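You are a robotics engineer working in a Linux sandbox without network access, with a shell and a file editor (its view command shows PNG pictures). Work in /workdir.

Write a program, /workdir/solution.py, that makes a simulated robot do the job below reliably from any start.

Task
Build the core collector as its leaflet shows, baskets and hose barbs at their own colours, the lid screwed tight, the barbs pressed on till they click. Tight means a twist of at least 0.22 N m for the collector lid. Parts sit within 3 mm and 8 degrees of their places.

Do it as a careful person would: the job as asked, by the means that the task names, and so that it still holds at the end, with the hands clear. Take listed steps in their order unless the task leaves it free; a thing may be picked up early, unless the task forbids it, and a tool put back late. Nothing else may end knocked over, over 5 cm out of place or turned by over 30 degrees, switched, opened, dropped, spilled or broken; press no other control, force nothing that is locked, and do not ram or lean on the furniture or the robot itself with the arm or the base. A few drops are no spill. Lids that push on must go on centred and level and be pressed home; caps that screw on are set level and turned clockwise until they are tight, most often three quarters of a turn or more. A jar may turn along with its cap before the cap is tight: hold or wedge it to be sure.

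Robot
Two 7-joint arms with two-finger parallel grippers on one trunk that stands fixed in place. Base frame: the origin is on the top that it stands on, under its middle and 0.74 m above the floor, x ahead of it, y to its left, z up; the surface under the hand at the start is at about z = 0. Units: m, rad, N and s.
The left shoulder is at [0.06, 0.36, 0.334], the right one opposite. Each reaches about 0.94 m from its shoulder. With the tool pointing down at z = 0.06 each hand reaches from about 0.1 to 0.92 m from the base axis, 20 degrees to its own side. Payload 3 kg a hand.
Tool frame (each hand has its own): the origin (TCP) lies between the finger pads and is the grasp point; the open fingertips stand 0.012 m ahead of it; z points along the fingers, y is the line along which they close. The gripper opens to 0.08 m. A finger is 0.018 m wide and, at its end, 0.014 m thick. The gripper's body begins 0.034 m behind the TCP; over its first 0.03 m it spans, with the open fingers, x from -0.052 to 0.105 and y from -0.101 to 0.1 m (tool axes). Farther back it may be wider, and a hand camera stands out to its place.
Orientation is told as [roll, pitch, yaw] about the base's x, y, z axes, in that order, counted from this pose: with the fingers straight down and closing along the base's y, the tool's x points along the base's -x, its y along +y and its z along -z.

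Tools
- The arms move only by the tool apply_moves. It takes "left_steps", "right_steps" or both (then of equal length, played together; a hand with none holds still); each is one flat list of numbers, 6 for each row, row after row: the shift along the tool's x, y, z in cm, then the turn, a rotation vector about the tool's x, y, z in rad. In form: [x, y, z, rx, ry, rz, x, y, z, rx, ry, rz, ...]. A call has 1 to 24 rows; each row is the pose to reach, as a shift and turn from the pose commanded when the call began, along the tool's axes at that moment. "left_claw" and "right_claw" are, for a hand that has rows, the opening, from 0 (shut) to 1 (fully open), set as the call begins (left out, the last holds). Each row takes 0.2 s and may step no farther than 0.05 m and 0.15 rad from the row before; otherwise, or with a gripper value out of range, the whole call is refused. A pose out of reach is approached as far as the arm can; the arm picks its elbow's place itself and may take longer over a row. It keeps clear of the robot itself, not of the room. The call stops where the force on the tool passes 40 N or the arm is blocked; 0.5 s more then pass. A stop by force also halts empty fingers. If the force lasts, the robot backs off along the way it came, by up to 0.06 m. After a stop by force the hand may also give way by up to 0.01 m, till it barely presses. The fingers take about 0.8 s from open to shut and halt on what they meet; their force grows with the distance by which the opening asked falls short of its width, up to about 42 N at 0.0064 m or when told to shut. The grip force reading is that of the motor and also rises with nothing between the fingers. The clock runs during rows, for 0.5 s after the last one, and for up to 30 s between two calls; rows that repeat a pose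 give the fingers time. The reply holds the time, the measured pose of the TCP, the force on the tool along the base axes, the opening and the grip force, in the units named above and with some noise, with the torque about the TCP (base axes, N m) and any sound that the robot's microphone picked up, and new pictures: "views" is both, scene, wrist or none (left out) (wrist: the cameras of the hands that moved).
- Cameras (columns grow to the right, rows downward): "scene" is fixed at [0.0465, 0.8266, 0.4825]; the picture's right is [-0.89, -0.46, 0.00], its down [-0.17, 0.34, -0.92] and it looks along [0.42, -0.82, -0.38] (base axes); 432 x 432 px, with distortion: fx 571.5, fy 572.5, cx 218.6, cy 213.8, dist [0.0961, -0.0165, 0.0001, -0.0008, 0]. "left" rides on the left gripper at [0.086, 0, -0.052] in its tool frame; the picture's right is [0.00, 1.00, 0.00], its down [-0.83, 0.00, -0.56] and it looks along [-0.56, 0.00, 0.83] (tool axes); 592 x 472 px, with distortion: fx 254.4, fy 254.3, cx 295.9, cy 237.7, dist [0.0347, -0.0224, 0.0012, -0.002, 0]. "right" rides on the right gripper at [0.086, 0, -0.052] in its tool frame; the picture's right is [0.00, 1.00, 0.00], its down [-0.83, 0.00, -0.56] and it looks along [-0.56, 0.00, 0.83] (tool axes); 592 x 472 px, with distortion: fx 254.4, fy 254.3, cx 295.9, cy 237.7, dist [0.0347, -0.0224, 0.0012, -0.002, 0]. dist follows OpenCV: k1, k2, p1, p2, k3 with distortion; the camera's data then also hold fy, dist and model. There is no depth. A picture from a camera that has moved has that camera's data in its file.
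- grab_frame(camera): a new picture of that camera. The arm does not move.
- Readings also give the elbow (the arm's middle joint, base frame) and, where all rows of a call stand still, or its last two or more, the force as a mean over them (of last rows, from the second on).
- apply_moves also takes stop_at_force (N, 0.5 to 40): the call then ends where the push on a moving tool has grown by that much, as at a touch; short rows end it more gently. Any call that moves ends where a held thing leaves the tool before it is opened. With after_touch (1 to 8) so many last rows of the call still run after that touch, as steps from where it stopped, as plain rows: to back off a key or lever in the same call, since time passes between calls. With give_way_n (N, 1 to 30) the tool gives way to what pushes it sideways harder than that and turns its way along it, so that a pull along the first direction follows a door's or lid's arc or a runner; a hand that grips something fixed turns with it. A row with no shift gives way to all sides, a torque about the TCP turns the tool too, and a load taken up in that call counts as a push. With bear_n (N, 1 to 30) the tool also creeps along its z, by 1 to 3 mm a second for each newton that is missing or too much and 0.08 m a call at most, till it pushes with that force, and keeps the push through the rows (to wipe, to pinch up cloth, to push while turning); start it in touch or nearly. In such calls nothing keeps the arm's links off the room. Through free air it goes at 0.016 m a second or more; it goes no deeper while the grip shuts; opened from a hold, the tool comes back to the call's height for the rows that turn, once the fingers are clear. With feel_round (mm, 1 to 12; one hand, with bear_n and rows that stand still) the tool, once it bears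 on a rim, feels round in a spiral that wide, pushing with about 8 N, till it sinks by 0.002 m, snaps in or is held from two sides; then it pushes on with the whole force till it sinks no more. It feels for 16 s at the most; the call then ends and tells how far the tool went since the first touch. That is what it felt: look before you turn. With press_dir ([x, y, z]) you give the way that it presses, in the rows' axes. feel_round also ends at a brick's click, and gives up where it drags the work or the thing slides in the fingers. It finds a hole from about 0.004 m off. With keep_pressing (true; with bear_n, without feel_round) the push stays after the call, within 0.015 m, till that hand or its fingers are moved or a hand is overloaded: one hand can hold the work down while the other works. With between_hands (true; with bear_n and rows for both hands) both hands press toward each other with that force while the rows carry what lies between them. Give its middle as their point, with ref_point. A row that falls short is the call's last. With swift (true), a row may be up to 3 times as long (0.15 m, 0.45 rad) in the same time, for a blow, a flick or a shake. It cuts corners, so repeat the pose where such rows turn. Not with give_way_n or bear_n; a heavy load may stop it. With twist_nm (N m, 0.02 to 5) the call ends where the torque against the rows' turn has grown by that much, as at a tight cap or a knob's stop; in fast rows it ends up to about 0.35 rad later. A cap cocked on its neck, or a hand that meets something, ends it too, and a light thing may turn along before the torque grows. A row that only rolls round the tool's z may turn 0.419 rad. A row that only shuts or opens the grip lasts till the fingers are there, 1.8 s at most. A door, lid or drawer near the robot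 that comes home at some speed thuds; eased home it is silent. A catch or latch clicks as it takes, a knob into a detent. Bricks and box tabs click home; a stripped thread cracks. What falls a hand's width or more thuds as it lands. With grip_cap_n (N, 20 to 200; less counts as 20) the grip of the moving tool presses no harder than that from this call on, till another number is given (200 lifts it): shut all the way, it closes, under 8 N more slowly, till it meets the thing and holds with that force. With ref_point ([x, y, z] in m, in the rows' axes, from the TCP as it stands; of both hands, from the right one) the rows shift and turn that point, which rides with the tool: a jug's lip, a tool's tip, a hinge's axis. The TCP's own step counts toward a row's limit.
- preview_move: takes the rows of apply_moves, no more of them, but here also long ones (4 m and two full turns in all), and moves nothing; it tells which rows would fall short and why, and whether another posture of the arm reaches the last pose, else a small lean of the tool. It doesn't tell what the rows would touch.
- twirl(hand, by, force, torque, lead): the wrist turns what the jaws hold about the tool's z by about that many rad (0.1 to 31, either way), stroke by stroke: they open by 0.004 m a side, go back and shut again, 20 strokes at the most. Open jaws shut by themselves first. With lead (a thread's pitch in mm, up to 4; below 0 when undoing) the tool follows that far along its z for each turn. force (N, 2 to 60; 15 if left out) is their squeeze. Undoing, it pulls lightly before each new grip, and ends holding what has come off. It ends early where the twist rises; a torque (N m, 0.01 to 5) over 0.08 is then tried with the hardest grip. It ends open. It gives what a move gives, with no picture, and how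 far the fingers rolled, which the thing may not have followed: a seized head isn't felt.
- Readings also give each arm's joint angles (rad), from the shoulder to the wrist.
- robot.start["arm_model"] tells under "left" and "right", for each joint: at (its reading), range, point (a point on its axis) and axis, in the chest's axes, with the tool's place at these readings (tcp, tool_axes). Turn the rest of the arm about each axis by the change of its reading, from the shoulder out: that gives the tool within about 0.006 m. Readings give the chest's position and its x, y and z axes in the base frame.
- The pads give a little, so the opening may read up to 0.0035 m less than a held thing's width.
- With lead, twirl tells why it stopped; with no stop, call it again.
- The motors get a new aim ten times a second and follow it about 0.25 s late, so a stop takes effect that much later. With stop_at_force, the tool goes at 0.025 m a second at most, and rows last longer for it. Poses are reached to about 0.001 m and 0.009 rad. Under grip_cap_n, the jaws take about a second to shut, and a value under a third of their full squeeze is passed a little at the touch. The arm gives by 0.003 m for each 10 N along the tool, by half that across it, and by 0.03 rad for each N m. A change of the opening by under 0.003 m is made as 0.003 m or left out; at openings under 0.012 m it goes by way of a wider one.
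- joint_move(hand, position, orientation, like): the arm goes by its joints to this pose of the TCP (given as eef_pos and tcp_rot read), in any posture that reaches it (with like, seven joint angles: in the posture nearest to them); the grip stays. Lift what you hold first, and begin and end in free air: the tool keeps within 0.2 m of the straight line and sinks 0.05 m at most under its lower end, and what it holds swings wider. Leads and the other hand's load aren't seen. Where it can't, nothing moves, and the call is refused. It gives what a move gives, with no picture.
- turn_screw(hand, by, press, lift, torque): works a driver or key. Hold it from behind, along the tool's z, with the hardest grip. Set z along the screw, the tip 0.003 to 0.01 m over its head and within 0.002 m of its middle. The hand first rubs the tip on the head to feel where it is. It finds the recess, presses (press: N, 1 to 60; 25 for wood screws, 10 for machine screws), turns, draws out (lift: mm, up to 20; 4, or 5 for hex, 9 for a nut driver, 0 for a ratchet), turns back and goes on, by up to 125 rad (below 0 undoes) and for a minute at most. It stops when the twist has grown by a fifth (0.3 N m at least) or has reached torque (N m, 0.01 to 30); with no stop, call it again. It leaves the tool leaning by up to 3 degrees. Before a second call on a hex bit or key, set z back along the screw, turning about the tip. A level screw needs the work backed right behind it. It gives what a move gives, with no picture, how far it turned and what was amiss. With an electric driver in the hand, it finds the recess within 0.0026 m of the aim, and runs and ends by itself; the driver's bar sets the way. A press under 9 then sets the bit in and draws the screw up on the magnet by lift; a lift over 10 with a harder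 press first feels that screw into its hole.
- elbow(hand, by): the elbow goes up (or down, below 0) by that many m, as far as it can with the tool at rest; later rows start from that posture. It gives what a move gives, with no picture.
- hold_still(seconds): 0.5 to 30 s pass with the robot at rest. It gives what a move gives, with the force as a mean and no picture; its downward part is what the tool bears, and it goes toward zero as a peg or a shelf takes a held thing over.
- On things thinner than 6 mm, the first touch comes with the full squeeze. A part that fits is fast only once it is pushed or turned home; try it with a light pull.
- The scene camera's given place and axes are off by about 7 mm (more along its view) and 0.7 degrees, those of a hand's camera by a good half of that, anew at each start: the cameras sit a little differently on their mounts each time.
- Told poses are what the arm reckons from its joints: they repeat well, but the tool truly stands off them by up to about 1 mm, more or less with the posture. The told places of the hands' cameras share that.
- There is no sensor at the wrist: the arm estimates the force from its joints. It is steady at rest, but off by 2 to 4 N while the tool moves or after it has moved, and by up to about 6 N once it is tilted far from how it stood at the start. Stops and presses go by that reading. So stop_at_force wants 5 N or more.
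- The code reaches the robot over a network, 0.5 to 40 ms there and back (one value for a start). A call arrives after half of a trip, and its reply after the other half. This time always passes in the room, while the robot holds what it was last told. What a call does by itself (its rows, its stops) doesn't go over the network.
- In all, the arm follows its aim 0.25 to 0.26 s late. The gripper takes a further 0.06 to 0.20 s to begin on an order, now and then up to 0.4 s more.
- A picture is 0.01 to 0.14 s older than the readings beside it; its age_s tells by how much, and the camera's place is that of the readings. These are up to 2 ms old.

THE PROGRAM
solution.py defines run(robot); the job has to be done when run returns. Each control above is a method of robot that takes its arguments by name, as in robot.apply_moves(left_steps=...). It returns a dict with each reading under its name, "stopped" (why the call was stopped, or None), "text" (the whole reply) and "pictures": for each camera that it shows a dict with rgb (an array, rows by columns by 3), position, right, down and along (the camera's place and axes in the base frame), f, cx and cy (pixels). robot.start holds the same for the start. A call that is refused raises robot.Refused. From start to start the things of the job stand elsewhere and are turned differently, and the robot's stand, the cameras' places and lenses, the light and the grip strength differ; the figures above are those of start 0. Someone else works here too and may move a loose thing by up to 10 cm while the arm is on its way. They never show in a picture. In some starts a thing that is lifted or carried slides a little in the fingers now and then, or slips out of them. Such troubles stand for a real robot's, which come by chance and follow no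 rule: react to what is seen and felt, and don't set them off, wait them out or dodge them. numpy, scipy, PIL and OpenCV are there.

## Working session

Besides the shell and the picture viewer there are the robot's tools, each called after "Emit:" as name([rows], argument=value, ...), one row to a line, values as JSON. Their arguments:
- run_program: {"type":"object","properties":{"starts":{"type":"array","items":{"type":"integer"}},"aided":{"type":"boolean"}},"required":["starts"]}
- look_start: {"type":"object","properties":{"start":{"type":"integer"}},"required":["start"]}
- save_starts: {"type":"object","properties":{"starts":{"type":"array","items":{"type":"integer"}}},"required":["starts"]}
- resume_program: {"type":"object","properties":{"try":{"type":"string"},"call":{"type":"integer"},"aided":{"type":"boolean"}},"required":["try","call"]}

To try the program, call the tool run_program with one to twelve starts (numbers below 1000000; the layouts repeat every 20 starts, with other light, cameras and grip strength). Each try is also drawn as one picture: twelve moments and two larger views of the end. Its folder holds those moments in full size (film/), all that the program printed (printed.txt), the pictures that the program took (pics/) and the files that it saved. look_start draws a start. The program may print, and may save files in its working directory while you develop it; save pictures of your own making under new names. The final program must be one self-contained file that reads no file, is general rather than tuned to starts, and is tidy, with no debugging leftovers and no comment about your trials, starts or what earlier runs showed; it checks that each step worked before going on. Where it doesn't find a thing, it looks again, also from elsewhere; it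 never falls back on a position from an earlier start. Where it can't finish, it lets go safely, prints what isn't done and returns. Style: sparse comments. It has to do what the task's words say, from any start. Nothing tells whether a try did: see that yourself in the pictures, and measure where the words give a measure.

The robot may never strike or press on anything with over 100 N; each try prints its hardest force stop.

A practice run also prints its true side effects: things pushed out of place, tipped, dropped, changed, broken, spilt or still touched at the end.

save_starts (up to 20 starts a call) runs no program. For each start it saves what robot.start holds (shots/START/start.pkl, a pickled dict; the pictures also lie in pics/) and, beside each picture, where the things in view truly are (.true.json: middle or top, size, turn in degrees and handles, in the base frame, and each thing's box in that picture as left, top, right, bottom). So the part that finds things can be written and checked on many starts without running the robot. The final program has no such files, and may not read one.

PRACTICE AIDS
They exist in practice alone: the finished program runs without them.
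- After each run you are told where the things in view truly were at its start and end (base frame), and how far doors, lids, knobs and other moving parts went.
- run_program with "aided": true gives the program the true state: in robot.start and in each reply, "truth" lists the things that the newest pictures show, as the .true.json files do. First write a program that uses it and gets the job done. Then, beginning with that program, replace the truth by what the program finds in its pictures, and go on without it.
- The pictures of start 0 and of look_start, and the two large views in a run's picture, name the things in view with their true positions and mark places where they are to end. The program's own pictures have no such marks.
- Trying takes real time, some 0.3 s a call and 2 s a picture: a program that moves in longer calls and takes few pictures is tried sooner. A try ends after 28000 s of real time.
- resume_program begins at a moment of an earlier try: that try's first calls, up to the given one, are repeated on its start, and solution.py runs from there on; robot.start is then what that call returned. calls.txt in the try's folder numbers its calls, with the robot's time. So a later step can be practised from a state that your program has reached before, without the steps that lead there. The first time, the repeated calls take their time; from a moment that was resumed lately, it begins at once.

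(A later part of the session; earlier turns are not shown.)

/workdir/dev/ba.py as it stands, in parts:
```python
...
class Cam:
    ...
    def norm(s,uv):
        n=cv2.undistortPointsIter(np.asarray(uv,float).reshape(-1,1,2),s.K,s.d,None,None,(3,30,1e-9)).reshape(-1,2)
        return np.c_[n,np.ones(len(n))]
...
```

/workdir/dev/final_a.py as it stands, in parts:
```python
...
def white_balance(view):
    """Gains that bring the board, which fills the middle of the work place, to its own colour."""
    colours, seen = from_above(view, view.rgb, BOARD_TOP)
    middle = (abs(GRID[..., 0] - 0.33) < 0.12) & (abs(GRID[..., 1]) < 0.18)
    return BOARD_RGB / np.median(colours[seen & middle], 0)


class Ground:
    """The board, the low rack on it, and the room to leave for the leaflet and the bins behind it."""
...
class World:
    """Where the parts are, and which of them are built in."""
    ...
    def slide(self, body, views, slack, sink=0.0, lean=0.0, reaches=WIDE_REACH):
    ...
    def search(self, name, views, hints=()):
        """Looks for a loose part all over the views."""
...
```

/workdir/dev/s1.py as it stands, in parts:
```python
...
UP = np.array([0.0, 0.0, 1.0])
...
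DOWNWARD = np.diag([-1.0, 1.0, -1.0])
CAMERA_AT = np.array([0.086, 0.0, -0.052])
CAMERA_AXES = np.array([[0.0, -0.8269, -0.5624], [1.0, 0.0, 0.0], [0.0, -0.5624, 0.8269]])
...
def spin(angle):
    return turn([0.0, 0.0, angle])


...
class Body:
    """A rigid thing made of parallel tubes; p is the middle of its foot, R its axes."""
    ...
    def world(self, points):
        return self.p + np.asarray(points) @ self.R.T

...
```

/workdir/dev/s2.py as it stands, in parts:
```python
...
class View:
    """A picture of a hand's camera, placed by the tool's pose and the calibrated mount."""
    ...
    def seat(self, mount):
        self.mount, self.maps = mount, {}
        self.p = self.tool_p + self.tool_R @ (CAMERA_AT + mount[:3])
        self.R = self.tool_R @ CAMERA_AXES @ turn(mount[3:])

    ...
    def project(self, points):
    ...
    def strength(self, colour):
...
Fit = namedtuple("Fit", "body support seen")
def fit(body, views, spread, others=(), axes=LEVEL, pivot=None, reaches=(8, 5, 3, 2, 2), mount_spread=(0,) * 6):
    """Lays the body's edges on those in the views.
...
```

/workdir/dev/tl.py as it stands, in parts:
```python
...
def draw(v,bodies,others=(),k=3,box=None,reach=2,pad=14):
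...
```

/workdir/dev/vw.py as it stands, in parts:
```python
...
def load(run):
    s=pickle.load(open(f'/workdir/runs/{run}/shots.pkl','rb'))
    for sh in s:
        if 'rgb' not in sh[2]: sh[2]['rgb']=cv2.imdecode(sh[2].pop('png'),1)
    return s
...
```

Emit:
run_program(starts=[6105,9168], aided=true)

```text
start 6105: the program ran to its end; ended at 901 s after 613 calls; force stops 0; side effects: none; picture: runs/033_start6105/film.png
truly, at the start (base frame, m): sieve disc middle [0.238, 0.277, 0.019], turned 31.0 degrees; basket carousel middle [0.392, 0.252, 0.02], turned -87.0 degrees; red core basket middle [0.39, 0.03, 0.031], turned -90.0 degrees; orange core basket middle [0.328, 0.161, 0.031], turned -102.0 degrees; yellow core basket middle [0.341, -0.069, 0.031], turned -178.0 degrees; green core basket middle [0.39, 0.11, 0.031], turned -90.0 degrees; blue core basket middle [0.303, -0.042, 0.031], turned -86.0 degrees; purple core basket middle [0.39, 0.07, 0.031], turned -90.0 degrees; seal ring middle [0.265, -0.155, 0.012], turned -90.0 degrees; collector lid middle [0.418, -0.175, 0.035], turned 100.0 degrees; vacuum hose barb middle [0.435, 0.109, 0.017], turned 163.0 degrees; probe hose barb middle [0.442, -0.007, 0.017], turned -34.0 degrees; core collector leaflet middle [0.62, 0.05, 0.133], turned -90.0 degrees; yellow sorting bin middle [0.6, 0.445, 0.028], turned -90.0 degrees; grey sorting bin middle [0.6, -0.345, 0.028], turned -90.0 degrees; core collector board middle [0.345, 0.05, 0.009], turned -90.0 degrees
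truly, at the end (base frame, m): sieve disc middle [0.27, 0.051, 0.031], turned 19.0 degrees; basket carousel middle [0.27, 0.051, 0.054], turned -94.0 degrees; red core basket middle [0.268, 0.016, 0.047], turned -93.0 degrees; orange core basket middle [0.3, 0.032, 0.047], turned -105.0 degrees; yellow core basket middle [0.303, 0.068, 0.047], turned -151.0 degrees; green core basket middle [0.272, 0.087, 0.047], turned -93.0 degrees; blue core basket middle [0.24, 0.072, 0.047], turned -89.0 degrees; purple core basket middle [0.238, 0.036, 0.047], turned -139.0 degrees; seal ring middle [0.271, 0.051, 0.042], turned -78.0 degrees; collector lid middle [0.27, 0.051, 0.073], turned -94.0 degrees; vacuum hose barb middle [0.267, 0.005, 0.099], turned 30.0 degrees; probe hose barb middle [0.274, 0.097, 0.099], turned -31.0 degrees; collector cup middle [0.27, 0.051, 0.038], turned -93.0 degrees; core collector board middle [0.345, 0.05, 0.009], turned -90.0 degrees; core collector leaflet middle [0.62, 0.05, 0.133], turned -90.0 degrees; blue sorting bin middle [0.6, 0.6, 0.028], turned -90.0 degrees
The collector is built.

start 9168: the program ran to its end; ended at 868 s after 635 calls; force stops 0; side effects: none; picture: runs/033_start9168/film.png
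truly, at the start (base frame, m): sieve disc middle [0.179, 0.163, 0.019], turned 92.0 degrees; basket carousel middle [0.402, 0.188, 0.02], turned -63.0 degrees; red core basket middle [0.39, -0.12, 0.031], turned -90.0 degrees; orange core basket middle [0.302, -0.003, 0.031], turned -163.0 degrees; yellow core basket middle [0.39, -0.2, 0.031], turned -90.0 degrees; green core basket middle [0.39, -0.04, 0.031], turned -90.0 degrees; blue core basket middle [0.39, -0.16, 0.031], turned -90.0 degrees; purple core basket middle [0.39, -0.08, 0.031], turned -90.0 degrees; seal ring middle [0.265, -0.305, 0.012], turned -90.0 degrees; collector lid middle [0.425, -0.305, 0.035], turned -90.0 degrees; vacuum hose barb middle [0.437, -0.043, 0.017], turned -172.0 degrees; probe hose barb middle [0.459, -0.122, 0.017], turned 136.0 degrees; core collector leaflet middle [0.622, -0.073, 0.133], turned -90.0 degrees; grey sorting bin middle [0.6, -0.495, 0.028], turned -90.0 degrees; yellow sorting bin middle [0.6, 0.295, 0.028], turned -90.0 degrees; teal sorting bin middle [0.6, -0.65, 0.028], turned -90.0 degrees
truly, at the end (base frame, m): sieve disc middle [0.271, -0.1, 0.031], turned 128.0 degrees; basket carousel middle [0.27, -0.1, 0.054], turned -89.0 degrees; orange core basket middle [0.302, -0.118, 0.047], turned -148.0 degrees; yellow core basket middle [0.302, -0.082, 0.047], turned -120.0 degrees; green core basket middle [0.27, -0.065, 0.047], turned -89.0 degrees; blue core basket middle [0.239, -0.083, 0.047], turned -90.0 degrees; purple core basket middle [0.239, -0.119, 0.047], turned -135.0 degrees; seal ring middle [0.27, -0.1, 0.042], turned -90.0 degrees; collector lid middle [0.27, -0.1, 0.073], turned -91.0 degrees; vacuum hose barb middle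 [0.27, -0.146, 0.099], turned 60.0 degrees; probe hose barb middle [0.271, -0.054, 0.099], turned -100.0 degrees; collector cup middle [0.27, -0.1, 0.038], turned -90.0 degrees; core collector board middle [0.345, -0.1, 0.009], turned -90.0 degrees; core collector leaflet middle [0.622, -0.073, 0.133], turned -90.0 degrees; teal sorting bin middle [0.6, -0.65, 0.028], turned -90.0 degrees
The collector is built.
```

```bash
cd /workdir; cat > solution.py <<'E'
import numpy as np
def run(robot):
    s = robot.start
    for k in ("t", "right_eef_pos", "right_tcp_rot", "right_ft_force", "right_moment", "right_width", "right_grasp_force", "stopped"):
        print(k, s.get(k))
    print([l for l in s["text"].splitlines() if not l.startswith(("left", "right", "chest"))])
    T = {}
    for cam in ("scene", "right"):
        r = robot.grab_frame(camera=cam)
        T.update({t["name"]: t for t in r.get("truth") or []})
    for n in ("probe hose barb", "collector lid", "collector cup"):
        print(n, {k: v for k, v in T.get(n, {}).items() if k in ("centre", "yaw", "tilt")})
E
```

```text
(no output)
```

Emit:
resume_program(try="032_start6105", call=472, aided=true)

```text
start 6105: the program ran to its end; ended at 701 s after 2 calls; force stops 4, the hardest at 61 N; side effects: core probe is still touched; picture: runs/034_start6105/film.png
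truly, at the start (base frame, m): sieve disc middle [0.238, 0.277, 0.019], turned 31.0 degrees; basket carousel middle [0.392, 0.252, 0.02], turned -87.0 degrees; red core basket middle [0.39, 0.03, 0.031], turned -90.0 degrees; orange core basket middle [0.328, 0.161, 0.031], turned -102.0 degrees; yellow core basket middle [0.341, -0.069, 0.031], turned -178.0 degrees; green core basket middle [0.39, 0.11, 0.031], turned -90.0 degrees; blue core basket middle [0.303, -0.042, 0.031], turned -86.0 degrees; purple core basket middle [0.39, 0.07, 0.031], turned -90.0 degrees; seal ring middle [0.265, -0.155, 0.012], turned -90.0 degrees; collector lid middle [0.418, -0.175, 0.035], turned 100.0 degrees; vacuum hose barb middle [0.435, 0.109, 0.017], turned 163.0 degrees; probe hose barb middle [0.442, -0.007, 0.017], turned -34.0 degrees; core collector leaflet middle [0.62, 0.05, 0.133], turned -90.0 degrees; yellow sorting bin middle [0.6, 0.445, 0.028], turned -90.0 degrees; grey sorting bin middle [0.6, -0.345, 0.028], turned -90.0 degrees; core collector board middle [0.345, 0.05, 0.009], turned -90.0 degrees
truly, at the end (base frame, m): sieve disc middle [0.273, 0.054, 0.031], turned 23.0 degrees; basket carousel middle [0.273, 0.054, 0.054], turned -106.0 degrees; red core basket middle [0.264, 0.02, 0.047], turned -105.0 degrees; orange core basket middle [0.298, 0.028, 0.047], turned -117.0 degrees; yellow core basket middle [0.308, 0.063, 0.047], turned -163.0 degrees; green core basket middle [0.283, 0.089, 0.047], turned -105.0 degrees; blue core basket middle [0.248, 0.081, 0.047], turned -101.0 degrees; purple core basket middle [0.239, 0.046, 0.047], turned -150.0 degrees; seal ring middle [0.273, 0.054, 0.042], turned -88.0 degrees; collector lid middle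 [0.273, 0.054, 0.073], turned -103.0 degrees; vacuum hose barb middle [0.435, 0.107, 0.016], turned -107.0 degrees; probe hose barb middle [0.283, 0.095, 0.115], turned -31.0 degrees; collector cup middle [0.273, 0.054, 0.038], turned -105.0 degrees; core collector board middle [0.345, 0.05, 0.009], turned -90.0 degrees; core collector leaflet middle [0.62, 0.05, 0.133], turned -90.0 degrees; blue sorting bin middle [0.6, 0.6, 0.028], turned -90.0 degrees
t 700.4
right_eef_pos [0.2837, 0.0952, 0.1147]
right_tcp_rot [0.007, 0.007, 1.569]
right_ft_force [0.2, -0.2, 1.1]
right_moment [-0.13, -0.08, 0.0]
right_width 0.0158
right_grasp_force 34.9
stopped None
['t: 700.4', 'stops so far: 4, the hardest at 61 N']
probe hose barb {'centre': [0.284, 0.095, 0.115], 'yaw': -31.0, 'tilt': 1}
collector lid {'centre': [0.273, 0.054, 0.073], 'yaw': -103.0, 'tilt': 0}
collector cup {'centre': [0.273, 0.054, 0.038], 'yaw': -105.0, 'tilt': 0}
```

Emit:
resume_program(try="032_start6105", call=473, aided=true)

```text
start 6105: the program ran to its end; ended at 703 s after 2 calls; force stops 0; side effects: core probe is still touched; picture: runs/035_start6105/film.png
truly, at the start (base frame, m): sieve disc middle [0.238, 0.277, 0.019], turned 31.0 degrees; basket carousel middle [0.392, 0.252, 0.02], turned -87.0 degrees; red core basket middle [0.39, 0.03, 0.031], turned -90.0 degrees; orange core basket middle [0.328, 0.161, 0.031], turned -102.0 degrees; yellow core basket middle [0.341, -0.069, 0.031], turned -178.0 degrees; green core basket middle [0.39, 0.11, 0.031], turned -90.0 degrees; blue core basket middle [0.303, -0.042, 0.031], turned -86.0 degrees; purple core basket middle [0.39, 0.07, 0.031], turned -90.0 degrees; seal ring middle [0.265, -0.155, 0.012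], turned -90.0 degrees; collector lid middle [0.418, -0.175, 0.035], turned 100.0 degrees; vacuum hose barb middle [0.435, 0.109, 0.017], turned 163.0 degrees; probe hose barb middle [0.442, -0.007, 0.017], turned -34.0 degrees; core collector leaflet middle [0.62, 0.05, 0.133], turned -90.0 degrees; yellow sorting bin middle [0.6, 0.445, 0.028], turned -90.0 degrees; grey sorting bin middle [0.6, -0.345, 0.028], turned -90.0 degrees; core collector board middle [0.345, 0.05, 0.009], turned -90.0 degrees
truly, at the end (base frame, m): sieve disc middle [0.273, 0.054, 0.031], turned 23.0 degrees; basket carousel middle [0.273, 0.054, 0.054], turned -106.0 degrees; red core basket middle [0.264, 0.02, 0.047], turned -105.0 degrees; orange core basket middle [0.298, 0.028, 0.047], turned -117.0 degrees; yellow core basket middle [0.308, 0.063, 0.047], turned -163.0 degrees; green core basket middle [0.283, 0.089, 0.047], turned -105.0 degrees; blue core basket middle [0.248, 0.081, 0.047], turned -101.0 degrees; purple core basket middle [0.239, 0.046, 0.047], turned -150.0 degrees; seal ring middle [0.273, 0.054, 0.042], turned -88.0 degrees; collector lid middle [0.273, 0.054, 0.073], turned -103.0 degrees; vacuum hose barb middle [0.435, 0.107, 0.016], turned -107.0 degrees; probe hose barb middle [0.284, 0.095, 0.11], turned -31.0 degrees; collector cup middle [0.273, 0.054, 0.038], turned -105.0 degrees; core collector board middle [0.345, 0.05, 0.009], turned -90.0 degrees; core collector leaflet middle [0.62, 0.05, 0.133], turned -90.0 degrees; blue sorting bin middle [0.6, 0.6, 0.028], turned -90.0 degrees
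t 702.6
right_eef_pos [0.2841, 0.0953, 0.1095]
right_tcp_rot [0.007, 0.009, 1.569]
right_ft_force [0.4, 0.1, 1.3]
right_moment [-0.04, -0.03, -0.03]
right_width 0.0158
right_grasp_force 34.9
stopped stopped in row 8 (right hand): the force on the tool changed by as much as was asked; the commanded pose now lies on the row's line, as far along as the tool got
['t: 702.6', 'stops so far: 4, the hardest at 61 N', "stopped in row 8 (right hand): the force on the tool changed by as much as was asked; the commanded pose now lies on the row's line, as far along as the tool got"]
probe hose barb {'centre': [0.284, 0.095, 0.11], 'yaw': -31.0, 'tilt': 1}
collector lid {'centre': [0.273, 0.054, 0.073], 'yaw': -103.0, 'tilt': 0}
collector cup {'centre': [0.273, 0.054, 0.038], 'yaw': -105.0, 'tilt': 0}
```

```bash
cd /workdir/dev; cat s2.py tl.py; ls ../runs/032_start6105/pics | grep png | head -42 | tr '\n' ' '; sed -n '1,420p' ../runs/032_start6105/calls.txt | awk '{printf "%s:%.1f ", $1,$2-p; p=$2}' | cut -c1-4500
```

```text
def circle(tube, radius, z, count=48):
    return np.r_[tube.at, z] + radius * heading(angles(count))


def finger_boxes(width):
    """Corners of the pads and of the slanting parts behind them, in the tool frame."""
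    sections = ((0.012, 0.0, 0.014), (-0.010, 0.0, 0.015)), ((-0.008, 0.004, 0.016), (-0.045, 0.019, 0.036))
    return [np.array([[x, side * (width / 2 + y), z] for z, *span in box for y in span for x in (-0.0095, 0.0095)])
            for box in sections for side in (-1, 1)]


class View:
    """A picture of a hand's camera, placed by the tool's pose and the calibrated mount."""

    def __init__(self, picture, tool_p, tool_R, width, mount, gain, carried=None):
        self.rgb = cv2.GaussianBlur(picture["rgb"].astype(np.float32), (0, 0), 0.6)
        self.focal = np.array([picture["f"], picture.get("fy", picture["f"])])
        self.centre = np.array([picture["cx"], picture["cy"]])
        self.dist = np.array(picture.get("dist", np.zeros(5)), float)
        self.tool_p, self.tool_R, self.carried = tool_p, tool_R, carried
        self.seat(mount)
        self.balance(gain)
        self.open = np.ones(self.rgb.shape[:2], np.uint8)
        for box in finger_boxes(width):
            cv2.fillConvexPoly(self.open, cv2.convexHull(self.project(tool_p + box @ tool_R.T).astype(np.int32)), 0)
        self.open[int(self.project(tool_p + tool_R @ [0.025, 0.0, -0.030])[1]):] = 0
        self.open = cv2.erode(self.open, np.ones((7, 7)), borderValue=0)

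    def seat(self, mount):
        self.mount, self.maps = mount, {}
        self.p = self.tool_p + self.tool_R @ (CAMERA_AT + mount[:3])
        self.R = self.tool_R @ CAMERA_AXES @ turn(mount[3:])

    def balance(self, gain):
        self.gain, self.layers = np.float32(gain), {}
        self.hue, self.saturation, self.value = cv2.split(cv2.cvtColor(self.rgb * self.gain, cv2.COLOR_RGB2HSV))

    def project(self, points):
        q = (points - self.p) @ self.R
        x, y = np.moveaxis(q[..., :2] / np.maximum(q[..., 2:], 1e-3), -1, 0)
        r2 = np.minimum(x * x + y * y, 2.6)
        k1, k2, p1, p2, k3 = self.dist
        g = 1 + r2 * (k1 + r2 * (k2 + r2 * k3))
        x0, y0 = np.clip(x, -2, 2), np.clip(y, -2, 2)
        bent = [x * g + 2 * p1 * x0 * y0 + p2 * (r2 + 2 * x0 * x0), y * g + p1 * (r2 + 2 * y0 * y0) + 2 * p2 * x0 * y0]
        return np.stack(bent, -1) * self.focal + self.centre

    def rays(self, pixels):
        flat = cv2.undistortPoints(((np.asarray(pixels, float) - self.centre) / self.focal).reshape(-1, 1, 2),
                                   np.eye(3), self.dist).reshape(-1, 2)
        return unit(np.c_[flat, np.ones(len(flat))] @ self.R.T)

    def on_plane(self, pixels, z):
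        rays = self.rays(pixels)
        return self.p + rays * ((z - self.p[2]) / np.minimum(rays[:, 2:], -1e-3))

    def sample(self, image, pixels, order=1):
        return map_coordinates(image, [pixels[..., 1], pixels[..., 0]], order=order, output=np.float32)

    def shows(self, points):
        return self.sample(self.open, self.project(points), 0) > 0

    def strength(self, colour):
        if colour not in HUES:
            return self.value * (1 - self.saturation) if colour == "white" else self.value
        if colour not in self.layers:
            middle, half, _ = HUES[colour]
            window = np.clip((half - abs((self.hue - middle + 180) % 360 - 180)) / 6 + 0.5, 0, 1)
            self.layers[colour] = window * self.saturation * self.value
        return self.layers[colour]

    def mask(self, colour):
        return (self.strength(colour) > np.maximum(HUES[colour][2] * self.value, 12)) & (self.open > 0)


def pierced(view, body):
    """Whether a close view shows dark holes all over the sieve's face, or over a basket's nearer end."""
    if body.kind == "sieve":
        radii, z, size, depth = (0.020, 0.026, 0.032), 0.0035, 9, 0.1
    else:
        radii, z, size, depth = (0.0015, 0.003, 0.0045), body.height * (body.local(view.p)[2] > 0), 5, 0.04
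    face = body.world(np.vstack([circle(body.tubes[0], radius, z, 96) for radius in radii]))
    dots = cv2.morphologyEx(view.value, cv2.MORPH_BLACKHAT, np.ones((size, size))) / np.maximum(view.value, 1)
    note("pierced", body, np.percentile(view.sample(dots, view.project(face)), 88))  #dev
    return np.mean(view.sample(dots, view.project(face)) > depth) > 0.12


def outline(view, body, tube, edge):
    """Points along one edge of a tube (body frame), with their outward normals in the picture."""
    radius = tube.bore if edge in ("bore", "hollow") else tube.radius
    points = circle(tube, radius, tube.top)
    if edge == "side":
        points = np.vstack([points, circle(tube, radius, tube.foot)])
    elif edge == "hollow":
        far = (points - body.local(view.p))[:, :2] * (points - points.mean(0))[:, :2]
        points[far.sum(1) > 0, 2] = tube.foot
    q = (body.world(points) - view.p) @ view.R
    if q[:, 2].min() < 0.015:
        return np.zeros((0, 3)), np.zeros((0, 2))
    if edge == "side":
        points = points[cv2.convexHull(np.float32(q[:, :2] / q[:, 2:]), returnPoints=False)[:, 0]]
    points = np.vstack([points, points[:1]])
    pixels = view.project(body.world(points))
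    way = np.r_[0, np.cumsum(np.linalg.norm(np.diff(pixels, axis=0), axis=1))]
    stations = np.linspace(0, way[-1], int(np.clip(way[-1] / 2.5, 16, 160)), endpoint=False)
    points = np.stack([np.interp(stations, way, points[:, i]) for i in range(3)], 1)
    pixels = view.project(body.world(points))
    tangents = unit(np.roll(pixels, -1, 0) - np.roll(pixels, 1, 0))
    normals = np.c_[tangents[:, 1], -tangents[:, 0]]
    outward = np.sign(np.sum(normals * (pixels - pixels.mean(0))))
    return points, normals * (outward if edge == "side" else -outward)


def in_sight(view, body, tube, edge, points, others):
    """Which edge points lie in the picture, unhidden and not against more of the same colour."""
    spots = body.world(points)
    seen = view.shows(spots)
    short = 1 - 0.003 / np.linalg.norm(spots - view.p, axis=1)
    for t in body.tubes:
        if t is tube and edge == "bore":
            continue
        if t is not tube and t.colour != "clear":
            alike = edge == "side" and (t.colour == tube.colour or body.kind == "cup") and bool(t.edges)
            seen &= body.crossing(t, view.p, spots, 0.0003) >= (np.inf if alike else short)
    for other in [*others, view.carried]:
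        for t in other.tubes if other and other.name != body.name else ():
            if t.colour != "clear":
                alike = t.colour == tube.colour and t.colour in HUES
                seen &= other.crossing(t, view.p, spots, 0.001) >= (np.inf if alike else short)
    return seen


Match = namedtuple("Match", "view points pixels normals found count")


def match_edges(view, body, others, reach):
    """Looks across each expected edge for the strongest step of the right colour."""
    matches = []
    offsets = np.arange(-reach - 1, reach + 1.01, 0.5)
    for tube in body.tubes:
        for edge in tube.edges:
            points, normals = outline(view, body, tube, edge)
            count = len(points)
            seen = in_sight(view, body, tube, edge, points, others)
            points, normals = points[seen], normals[seen]
            pixels = view.project(body.world(points))
            profile = view.sample(view.strength(tube.colour), pixels[:, None] + offsets[:, None] * normals[:, None])
            drop = profile[:, :-2] - profile[:, 2:]
            if tube.colour == "grey":
                drop = abs(drop)
            inner = drop[:, 1:-1]
            peaks = np.where((inner >= drop[:, :-2]) & (inner >= drop[:, 2:]), inner, 0)
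            k = np.argmax(peaks * np.exp(-0.5 * (offsets[2:-2] / reach) ** 2), 1)
            before, best, after = (drop[np.arange(len(k)), k + i] for i in range(3))
            bend = np.minimum(before - 2 * best + after, -1e-6)
            shift = offsets[k + 2] + np.clip(0.25 * (before - after) / bend, -0.5, 0.5)
            found = peaks[np.arange(len(k)), k] > (4.0 if tube.colour in HUES else 3.0)
            matches.append(Match(view, points, pixels + shift[:, None] * normals, normals, found, count))
    return matches


Fit = namedtuple("Fit", "body support seen")


def fit(body, views, spread, others=(), axes=LEVEL, pivot=None, reaches=(8, 5, 3, 2, 2), mount_spread=(0,) * 6):
    """Lays the body's edges on those in the views.

    spread is how far it may be off, as three shifts along and three turns about axes.
    Gives the body as fitted, the share of its visible edge that was met, and the share that is visible.
    """
    sigma = np.r_[spread, mount_spread, BLEED]
    free = np.flatnonzero(sigma)
    pivot = body.middle if pivot is None else pivot
    mount = views[0].mount

    def posed(x):
        change = np.zeros(13)
        change[free] = x * sigma[free]
        for view in views if any(mount_spread) else ():
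            view.seat(mount + change[6:12])
        rotation = turn(axes @ change[3:6])
        return body.at(pivot + axes @ change[:3] + rotation @ (body.p - pivot), rotation @ body.R)

    def misses(x):
        trial = posed(x)
        gaps = [np.sum((m.view.project(trial.world(m.points)) - m.pixels) * m.normals, 1) for m in matches]
        return np.concatenate(gaps) + BLEED * x[-1]

    x = np.zeros(len(free))
    for reach in reaches:
        trial = posed(x)
        matches = [m for view in views for m in match_edges(view, trial, others, reach)]
        found = np.concatenate([m.found for m in matches])
        if found.sum() < 8:
            return Fit(body, 0.0, len(found) / max(1, sum(m.count for m in matches)))
        worth = min(1.0, 30 * len(views) / found.sum()) / 0.35 ** 2
        slope = (np.stack([misses(x + 1e-3 * e) for e in np.eye(len(x))], 1) - misses(x)[:, None]) / 1e-3
        for scale in (reach / 2, reach / 3, reach / 4, reach / 5):
            miss = misses(x)
            weight = worth * found / (1 + (miss / scale) ** 2) * min(1.0, (0.7 / scale) ** 2)
            x = x - np.linalg.solve((slope.T * weight) @ slope + np.eye(len(x)), (slope.T * weight) @ miss + x)
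    support = np.mean(found & (abs(misses(x)) < 1.0))
    return Fit(posed(x), support, len(found) / sum(m.count for m in matches))
import sys,os,glob,time
sys.path.insert(0,'/workdir/dev')
from vw import *
np.set_printoptions(precision=2,suppress=True,linewidth=200)
exec(''.join(open(f'/workdir/dev/{f}').read() for f in ('s1.py','s2.py','s3.py','s4.py') if os.path.exists(f'/workdir/dev/{f}')))
def note(*a): pass
NAMES={'collector cup':'cup','sieve disc':'sieve','basket carousel':'carousel','seal ring':'ring','collector lid':'lid','vacuum hose barb':'blue barb','probe hose barb':'green barb',**{c+' core basket':c+' basket' for c in HOLES}}
def truth(T):
    out={}
    for n,t in T.items():
        if n in NAMES:
            b=Body(NAMES[n]); R=spin(math.radians(t['yaw']+90))
            b=b.at(np.array(t['centre'])-[0,0,{'sieve':.022,'basket':.046,'lid':.054,'barb':.033}.get(b.kind,b.height)/2],R); b.true=t; out[b.name]=b
    return out
def view(sh,mount=np.zeros(6),gain=np.ones(3)):
    r=sh[3]; s=sh[1]
    return View(sh[2],np.array(r[s+'_eef_pos']),Rotation.from_euler('xyz',r[s+'_tcp_rot']).as_matrix()@DOWNWARD,r[s+'_width'],mount,gain)
def draw(v,bodies,others=(),k=3,box=None,reach=2,pad=14):
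    ms=[m for b in bodies for m in match_edges(v,b,[o for o in others if o.name!=b.name],reach)]
    own=[(b,m) for b in bodies for m in match_edges(v,b,[o for o in others if o.name!=b.name],reach)]
    im=cv2.cvtColor(np.clip(v.rgb,0,255).astype(np.uint8),cv2.COLOR_RGB2BGR)
    c,_=cv2.findContours(v.open,cv2.RETR_LIST,cv2.CHAIN_APPROX_NONE); cv2.drawContours(im,c,-1,(255,255,0),1)
    if box is None:
        u=np.vstack([v.project(b.world(b.skin())) for b in bodies]); box=np.clip(np.r_[u.min(0)-pad,u.max(0)+pad],0,[580,460,592,472]).astype(int)
    x0,y0,x1,y1=box
    if k>20: k=k/max(x1-x0,y1-y0)
    im=cv2.resize(im[y0:y1,x0:x1],None,fx=k,fy=k,interpolation=cv2.INTER_CUBIC)
    for b,m in own:
        u=v.project(b.world(m.points)); ok=m.found&(abs(np.sum((u-m.pixels)*m.normals,1))<1)
        for q,o in zip((u-[x0,y0]+.5)*k-.5,ok): cv2.circle(im,(int(round(q[0])),int(round(q[1]))),1,(255,255,255) if o else (255,0,255),-1)
    return cv2.rotate(im,cv2.ROTATE_180)
MS=(.005,.005,.005,.008,.008,.008)
def calib(shs,cup):
    V=[view(s) for s in shs]; best=None
    for g in sorted(itertools.product((0,-.007,.007),repeat=3),key=np.linalg.norm):
        for v in V: v.seat(np.r_[g,0,0,0])
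        f=fit(cup,V,(.006,.006,0,0,0,0),reaches=(14,10,7,5,3,2,2),mount_spread=MS)
        if best is None or f.support>best[1].support: best=(V[0].mount,f)
        if f.support>.85: break
    return best[0],best[1],V
def setup3():
    s=load('005_start3'); m,f,V=calib(s[2:6],truth(s[-1][4])['cup'])
    return m,gain_of([x for x in s[:2] if x[1]=='right'][0])
def gain_of(sh):
    v=view(sh); g=np.array([[x,y,0.008] for x in np.linspace(.22,.45,30) for y in np.linspace(-.18,.18,50)])
    g=g[v.shows(g)]; u=v.project(g).astype(int)
    return BOARD_RGB/np.median(v.rgb[u[:,1],u[:,0]],0)
000_left.png 000_right.png 000_scene.png 003_left.png 004_right.png 010_left.png 012_left.png 015_left.png 017_left.png 026_right.png 029_right.png 032_right.png 034_right.png 039_right.png 042_right.png 054_right.png 058_right.png 069_right.png 074_right.png 078_right.png 081_right.png 092_right.png 095_right.png 107_right.png 112_right.png 117_right.png 119_right.png 128_right.png 131_right.png 142_right.png 146_right.png 151_right.png 153_right.png 163_right.png 166_right.png 175_right.png 179_right.png 184_right.png 186_right.png 195_right.png 198_right.png 207_right.png 1:2.1 2:1.1 3:0.8 4:0.7 5:2.0 6:2.7 7:2.3 8:0.8 9:3.4 10:0.7 11:3.0 12:0.7 13:3.1 14:0.7 15:1.2 16:5.1 17:2.7 18:2.7 19:3.7 20:1.5 21:3.5 22:0.7 23:3.0 24:0.7 25:3.0 26:0.7 27:8.0 28:1.7 29:1.9 30:0.7 31:1.3 32:0.8 33:0.9 34:2.9 35:1.6 36:1.3 37:1.7 38:1.4 39:1.5 40:1.9 41:0.9 42:0.8 43:1.4 44:1.1 45:0.8 46:1.2 47:0.9 48:0.9 49:5.4 50:2.7 51:1.1 52:1.6 53:1.1 54:0.7 55:0.8 56:2.6 57:0.7 58:0.7 59:1.0 60:0.7 61:2.1 62:0.8 63:1.3 64:0.7 65:1.3 66:3.1 67:1.8 68:1.3 69:1.8 70:1.3 71:1.9 72:0.9 73:0.8 74:1.3 75:1.1 76:0.7 77:1.3 78:0.8 79:0.9 80:1.6 81:4.2 82:0.7 83:1.1 84:1.6 85:1.1 86:0.8 87:0.7 88:2.5 89:0.9 90:0.7 91:2.1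 92:0.9 93:4.9 94:0.8 95:1.3 96:0.8 97:0.8 98:2.2 99:1.5 100:1.3 101:1.8 102:1.1 103:1.6 104:0.7 105:0.8 106:2.2 107:0.7 108:1.3 109:0.7 110:0.8 111:4.1 112:0.9 113:1.4 114:1.5 115:1.0 116:0.7 117:0.8 118:2.5 119:0.7 120:0.8 121:1.4 122:0.9 123:1.2 124:0.7 125:1.4 126:0.7 127:0.8 128:2.2 129:1.5 130:1.2 131:1.7 132:1.1 133:0.8 134:1.3 135:0.8 136:0.8 137:2.1 138:0.8 139:1.1 140:0.9 141:0.9 142:4.0 143:1.3 144:1.5 145:1.0 146:0.7 147:0.8 148:2.6 149:0.8 150:0.7 151:1.7 152:0.9 153:1.9 154:0.7 155:1.3 156:0.8 157:0.8 158:2.2 159:1.7 160:1.3 161:1.8 162:1.1 163:1.4 164:0.7 165:0.8 166:2.2 167:0.7 168:1.1 169:0.7 170:0.8 171:4.1 172:1.1 173:1.6 174:0.9 175:0.8 176:0.7 177:2.6 178:0.7 179:0.7 180:1.7 181:0.9 182:3.1 183:0.7 184:1.3 185:0.8 186:0.8 187:2.2 188:1.5 189:1.3 190:1.8 191:1.1 192:0.8 193:1.9 194:0.7 195:0.9 196:2.1 197:0.7 198:1.2 199:0.9 200:0.7 201:1.6 202:1.0 203:1.1 204:0.7 205:1.0 206:0.7 207:1.3 208:1.1 209:0.7 210:0.8 211:0.9 212:1.3 213:1.1 214:0.8 215:0.9 216:0.9 217:1.5 218:1.1 219:0.9 220:1.0 221:0.7 222:3.7 223:1.0 224:0.9 225:1.5 226:1.0 227:0.7 228:0.8 229:2.5 230:0.7 231:0.8 232:1.8 233:1.0 234:1.1 235:0.8 236:1.3 237:0.7 238:0.9 239:2.3 240:1.8 241:1.1 242:1.7 243:1.2 244:1.3 245:0.7 246:0.9 247:2.1 248:0.8 249:1.3 250:0.9 251:1.0 252:4.1 253:1.1 254:1.6 255:1.0 256:0.8 257:0.7 258:2.6 259:0.7 260:0.8 261:1.7 262:1.1 263:3.7 264:0.8 265:1.3 266:0.7 267:0.9 268:2.1 269:1.8 270:1.1 271:1.9 272:1.2 273:1.3 274:0.8 275:0.8 276:2.1 277:0.8 278:1.3 279:0.7 280:0.9 281:4.2 282:1.1 283:1.6 284:0.9 285:0.7 286:0.8 287:2.5 288:0.8 289:0.7 290:2.3 291:4.4 292:2.1 293:2.7 294:5.4 295:0.7 296:0.7 297:1.4 298:0.7 299:1.0 300:3.1 301:1.6 302:1.1 303:1.7 304:1.4 305:0.7 306:1.9 307:0.9 308:0.8 309:1.2 310:1.8 311:0.7 312:1.2 313:0.7 314:1.0 315:3.4 316:1.6 317:1.2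 318:1.5 319:0.9 320:1.0 321:0.7 322:0.8 323:0.7 324:2.6 325:0.7 326:0.7 327:0.9 328:0.9 329:2.2 330:0.7 331:1.4 332:0.7 333:1.0 334:2.2 335:1.5 336:1.3 337:1.8 338:1.1 339:0.7 340:2.2 341:0.7 342:1.5 343:1.7 344:0.7 345:1.2 346:1.0 347:0.7 348:1.8 349:0.5 350:1.6 351:1.1 352:0.8 353:0.7 354:1.2 355:4.9 356:1.3 357:3.2 358:0.7 359:1.1 360:4.3 361:2.5 362:0.7 363:0.8 364:1.1 365:1.9 366:1.3 367:0.8 368:0.7 369:1.1 370:2.2 371:2.0 372:3.1 373:0.7 374:1.4 375:5.3 376:0.8 377:1.9 378:3.2 379:0.7 380:1.3 381:2.4 382:2.0 383:0.9 384:0.7 385:1.4 386:6.2 387:1.7 388:0.7 389:0.8 390:1.3 391:5.4 392:1.8 393:0.7 394:0.8 395:1.3 396:2.0 397:1.1 398:0.8 399:0.7 400:1.5 401:4.1 402:1.1 403:2.6 404:0.7 405:1.3 406:0.9 407:1.2 408:1.7 409:0.7 410:0.8 411:2.5 412:0.8 413:1.9 414:4.1 415:0.8 416:1.3 417:0.8 418:1.0 419:3.3 420:1.8 
```

```bash
cd /workdir/dev; cat > off.py <<'E'
from tl import *
import json
def V(run,name,mount=np.zeros(6),gain=np.ones(3),width=0.08,carried=None):
    f=glob.glob(f'/workdir/runs/{run}/pics/{name}_*.png')[0]
    j=json.load(open(f[:-4]+'.json')); j['rgb']=cv2.imread(f)[...,::-1].copy()
    R=np.array([j['right'],j['down'],j['along']]).T@CAMERA_AXES.T
    u,_,w=np.linalg.svd(R); R=u@w
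    return View(j,np.array(j['position'])-R@CAMERA_AT,R,width,mount,gain,carried)
def calibrate(cup,views):
    best = Fit(cup, 0.0, 0.0)
    for shift in sorted(itertools.product((0, -0.007, 0.007), repeat=3), key=np.linalg.norm):
        for view in views: view.seat(np.r_[shift, 0, 0, 0])
        found = best
        for _ in range(2):
            found = fit(found.body, views, (0.006, 0.006, 0, 0, 0, 0), reaches=(14, 10, 7, 5, 3, 2, 2), mount_spread=(0.005,) * 3 + (0.008,) * 3)
        if found.support > best.support: best, mount = found, views[0].mount
        if best.support > 0.96: break
    return mount,best
def sb(b): return f"{b.name} {b.p*1e3} t{math.degrees(b.tilt):.1f} y{math.degrees(math.atan2(b.R[1,0],b.R[0,0])):.1f}"
E
cat > t40.py <<'E'
from off import *
run='032_start6105'
G={'l':white_balance(V(run,'003')),'r':white_balance(V(run,'004'))}
cup=Body('cup',[0.27,0.05,0.008])
ml,f=calibrate(cup,[V(run,n,gain=G['l']) for n in('010','012','015','017')]); print(ml*1e3,sb(f.body),f.support)
mr,f=calibrate(cup,[V(run,n,gain=G['r']) for n in('026','029','032','034')]); print(mr*1e3,sb(f.body),f.support)
import pickle; pickle.dump((G,ml,mr),open('c6105.pkl','wb'))
w=World(); w.ground=Ground([V(run,'003',ml,G['l']),V(run,'004',mr,G['r'])],[])
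lid=Body('lid',[0.273,0.054,0.046],spin(math.radians(-13)))
for ids,m,g in ((('457','459'),ml,G['l']),(('516',),mr,G['r']),(('519',),mr,G['r']),(('612',),ml,G['l']),(('615',),ml,G['l']),(('702',),mr,G['r']),(('705',),mr,G['r'])):
    held=ids[0]!='457'
    vs=[V(run,n,m,g,0.0158 if held else 0.044) for n in ids]
    for v in vs:
        if held: v.carried=Body('green barb',v.tool_p-0.017*UP)
    print(ids,'tool',vs[0].tool_p*1e3, np.degrees(Rotation.from_matrix(vs[0].tool_R@DOWNWARD).as_euler('xyz')))
    f=w.slide(lid,vs,0.003); print('  ',sb(f.body),round(f.support,2),round(f.seen,2),'port',f.body.world([0,.046,.035])*1e3)
    if held:
        v=vs[0]
        for spread,reaches in (((0.001, 0.0005, 0.001, 0.015, 0.02, 0), (6, 4, 3, 2, 2)),((0.002, 0.0005, 0.008, 0.02, 0.06, 0), (24, 16, 10, 6, 4, 2, 2))):
            f=fit(v.carried,[v],spread,[lid],v.tool_R,v.tool_p,reaches); b=v.carried
            marks = [[*tube.at, z] for tube in b.tubes if tube.edges for z in (tube.foot, tube.top)]
            shift = np.linalg.norm(v.project(f.body.world(marks)) - v.project(b.world(marks)), axis=1).max()
            print('   hold',(f.body.p-b.p)@v.tool_R*1e3,round(math.degrees(f.body.tilt),1),round(f.support,2),round(shift,1))
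E
python3 t40.py; cd ..; for k in 0 1; do :; done; grep -n -E "calib|follow lid|hold green|sits lid" runs/033_start6105/log.txt | cut -c1-200
```

```text
[ 3.43 -0.48  0.8   5.66  9.53  3.96] cup [270.63  50.75   8.  ] t0.0 y0.0 0.9992038216560509
[-0.28  0.99  3.32 -3.42 -4.07 -3.28] cup [271.29  50.95   8.  ] t0.0 y0.0 1.0
('457', '459') tool [270.83  50.4  130.63] [  0.38   0.05 -14.72]
   lid [273.52  54.63  46.  ] t0.0 y-13.2 0.65 0.92 port [284.05  99.41  81.  ]
('516',) tool [284.73  99.16 129.43] [ 0.02 -0.28 89.9 ]
   lid [274.08  54.66  46.  ] t0.0 y-13.2 0.57 0.92 port [284.62  99.44  81.  ]
   hold [0.27 0.13 1.05] 0.7 0.43 5.1
   hold [-4.71 -0.1   4.42] 5.0 0.57 14.2
('519',) tool [285.12  96.06 124.25] [ 0.39  0.37 89.89]
   lid [274.37  55.06  46.  ] t0.0 y-13.2 0.53 0.97 port [284.92  99.83  81.  ]
   hold [ 1.14  0.25 -0.13] 0.4 0.48 1.7
   hold [-3.72  0.3   3.07] 7.5 0.56 13.8
('612',) tool [284.87 100.   128.86] [  -0.2     0.29 -120.08]
   lid [274.01  54.36  46.  ] t0.0 y-11.3 0.87 0.32 port [283.06  99.46  81.  ]
   hold [ 0.35 -0.19 -0.3 ] 1.1 0.6 1.5
   hold [-4.48 -0.43  3.32] 2.3 0.7 7.2
('615',) tool [284.85 103.34 122.31] [   1.04    1.   -119.71]
   lid [273.    54.59  46.  ] t0.0 y-12.6 0.98 0.25 port [283.07  99.47  81.  ]
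   hold [-0.73  0.07 -0.03] 0.8 0.64 1.3
   hold [-3.98  0.27  1.19] 9.5 0.61 8.5
('702',) tool [281.51  99.48 129.23] [-0.22  0.18 30.03]
   lid [273.97  55.06  46.  ] t0.0 y-13.1 0.68 0.92 port [284.39  99.87  81.  ]
   hold [-0.83  0.55  0.61] 1.8 0.84 2.8
   hold [-0.03  0.54 -0.46] 5.4 0.86 3.6
('705',) tool [284.1   99.66 119.69] [-0.26  0.21 30.05]
   lid [273.83  55.01  46.  ] t0.0 y-13.2 0.62 0.92 port [284.33  99.8   81.  ]
   hold [-0.67  0.04  0.62] 1.4 0.91 2.9
   hold [-0.05  0.01 -0.24] 4.5 0.88 3.6
36:   # calib left cup(269.9,50.1,8.0 t0 |e -0.1,0.1,0.0 T0 Y0) [3.9,-0.7,1.2,5.5,9.7,4.0] 1.0
65:   # calib right cup(270.1,50.2,8.0 t0 |e 0.1,0.2,0.0 T0 Y0) [0.0,0.8,2.6,-1.9,-4.2,-3.6] 0.998
720:   # hold green basket(270.9,86.8,85.9 t0 |e -0.1,-0.2,-0.1 T0) fit green basket(271.5,87.4,85.4 t1 |e 0.2,0.2,-0.6 T0) [0.96,0.97] 1.2 [-0.8,-0.3,0.5]
729:   # hold green basket(270.1,85.7,57.2 t0 |e 0.1,-0.3,0.2 T0) fit green basket(269.1,85.3,57.6 t1 |e -0.5,-0.4,0.6 T0) [0.87,0.88] 1.6 [0.9,0.7,-0.4]
1084:   # sits lid(269.7,50.7,45.8 t0 y-3 |e -0.3,-0.2,-0.2 T0 Y-4) [-0.2,-0.5,-0.2] 0.72 0.79
1209:   # hold green barb(272.1,96.9,111.5 t0 |e -0.1,-0.2,0.0 T0) fit green barb(271.8,96.5,111.9 t1 |e -0.4,-0.8,0.4 T0) [0.69,0.68] 0.2 [0.5,0.0,-0.4]
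1210:   # follow lid(270.2,51.2,46.0 t0 y-3 |e 0.2,0.2,0.0 T0 Y-4) 0.59 0.94
1218:   # hold green barb(273.6,97.3,102.4 t0 |e -0.4,0.3,-0.1 T0) fit green barb(273.3,97.1,102.7 t1 |e -0.7,-0.3,0.2 T0) [0.66,0.61] 0.9 [0.3,0.1,-0.3]
1219:   # follow lid(270.2,51.3,46.0 t0 y-3 |e 0.2,0.3,0.0 T0 Y-4) 0.58 0.95
1278:   # follow lid(270.5,51.4,46.0 t0 y-3 |e 0.5,0.4,0.0 T0 Y-4) 0.63 0.88
1416:   # follow lid(270.1,51.0,46.0 t0 y-3 |e 0.1,0.0,0.0 T0 Y-4) 0.85 0.61
1425:   # follow lid(269.9,51.0,46.0 t0 y-3 |e -0.1,-0.0,0.0 T0 Y-4) 0.86 0.57
1484:   # follow lid(270.3,50.9,46.0 t0 y-3 |e 0.3,-0.1,0.0 T0 Y-4) 0.77 0.57
1491:   # follow lid(270.2,51.4,46.0 t0 y-4 |e 0.2,0.4,0.0 T0 Y-4) 0.68 0.77
```

```bash
cd /workdir/dev; cat > t41.py <<'E'
from off import *
import pickle
run='032_start6105'; G,ml,mr=pickle.load(open('c6105.pkl','rb'))
lid=Body('lid',[0.274,0.0547,0.046],spin(math.radians(-13)))
ims=[]
for n,m,g in (('516',mr,G['r']),('612',ml,G['l']),('702',mr,G['r'])):
    v=V(run,n,m,g,0.0158); v.carried=b=Body('green barb',v.tool_p-0.017*UP); row=[]
    for spread,reaches in (((0.001, 0.0005, 0.001, 0.015, 0.02, 0), (6, 4, 3, 2, 2)),((0.002, 0.0005, 0.008, 0.02, 0.06, 0), (24, 16, 10, 6, 4, 2, 2))):
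        f=fit(b,[v],spread,[lid],v.tool_R,v.tool_p,reaches)
        row.append(draw(v,[f.body],[lid],k=3,box=(240,285,352,435)))
    s=cv2.resize(np.uint8(np.clip(v.strength('green')*3,0,255))[285:435,240:352],None,fx=3,fy=3)
    row.append(cv2.rotate(cv2.cvtColor(s,cv2.COLOR_GRAY2BGR),cv2.ROTATE_180))
    ims.append(np.hstack(row))
cv2.imwrite('/workdir/v/a.png',np.vstack(ims))
E
python3 t41.py; cd ..; python3 - <<'E'
import re,glob,numpy as np
rows=[]
for f in sorted(glob.glob('runs/0[12]*/log.txt')+glob.glob('runs/03*/log.txt')):
    for l in open(f):
        m=re.search(r'# hold (.*?)\((.*?) t(\d+).*?\|e (\S+) T(\d+).*?\) fit .*?\(.*? t(\d+).*?\|e (\S+) T.*?\) \[(\S+),(\S+)\] (\S+) (\[.*\])',l)
        if m:
            e0=np.array(eval(m[4])); e1=np.array(eval(m[7]))
            rows.append((f.split('/')[1],m[1],e0,int(m[3]),int(m[5]),int(m[6]),e1,float(m[8]),float(m[9]),float(m[10]),m[11]))
print(len(rows))
for r in rows:
    if r[9]>4.5 and r[1] not in('carousel','ring'): print(*r)
E
```

```text
1305
018_start7 lid [ 0.1 -0.2 -0.6] 0 1 3 [ 0.7 -1.6  1.2] 0.53 0.55 6.6 [-2.0,2.2,-1.8]
018_start7 lid [ 0.5 -0.9  0.9] 0 3 3 [-0.  -0.1 -0.9] 0.65 0.65 5.1 [1.2,-1.5,1.9]
025_start11 lid [0.8 0.3 0. ] 0 0 3 [-0.5  1.1  0.3] 0.62 0.63 4.9 [-2.5,1.4,-0.3]
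025_start19 sieve [-0.8  0.8  4. ] 0 0 1 [ 0.4 -0.2  0.1] 0.39 0.82 13.6 [1.5,0.2,3.9]
028_start121 red basket [-0.7 -0.3  1.5] 0 1 2 [-0.6 -0.2  0.1] 0.92 0.94 4.6 [-0.7,-0.2,1.4]
028_start126 blue basket [ 1.  -0.7  1. ] 0 0 2 [ 1.2  0.1 -1.1] 0.96 0.96 6.2 [-1.6,-0.3,2.1]
028_start128 lid [0.3 0.5 5.5] 0 0 1 [0.5 0.5 0.2] 0.73 0.75 13.0 [-0.4,0.1,5.3]
029_start133 sieve [-1.2 -0.8  7. ] 0 1 1 [-1.2 -0.4  0.3] 0.37 0.94 15.4 [-1.6,0.3,6.6]
030_start132 green basket [ 0.8 -0.2 -0.2] 0 2 6 [-0.3  0.7 -0.5] 0.69 0.8 5.0 [2.0,2.2,0.1]
030_start133 blue barb [-0.2 -0.3  1.4] 0 1 1 [0.2 0.3 0.4] 0.87 0.85 5.5 [0.6,-0.2,1.0]
030_start134 lid [ 0.  -0.4  0.1] 0 0 3 [-1.5  1.2 -0.5] 0.53 0.58 5.0 [-3.5,0.8,0.6]
030_start134 green barb [ 0.4  0.5 -0.6] 0 0 6 [-1.  -0.9 -0.4] 0.7 0.79 5.2 [0.1,0.1,-0.3]
030_start244 lid [ 0.  -0.5  3.3] 0 0 0 [-0.3 -0.2 -0.4] 0.65 0.65 9.8 [-0.4,0.3,3.7]
030_start248 green barb [0.5 0.6 0.4] 0 0 8 [ 0.6  2.  -3.2] 0.46 0.64 13.7 [-3.9,-0.2,3.4]
030_start248 green barb [ 0.3  1.7 -3.6] 0 9 3 [ 0.4 -2.2  1.7] 0.65 0.88 9.8 [5.5,0.2,-4.5]
033_start9168 green barb [-0.1  0.5  0.2] 0 0 9 [-0.5  1.7 -3. ] 0.54 0.62 12.8 [-3.8,0.1,3.0]
033_start9168 green barb [-0.5  1.4 -2.8] 0 8 3 [ 0.6 -2.2  1.9] 0.61 0.92 9.2 [5.5,-0.1,-4.0]
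```

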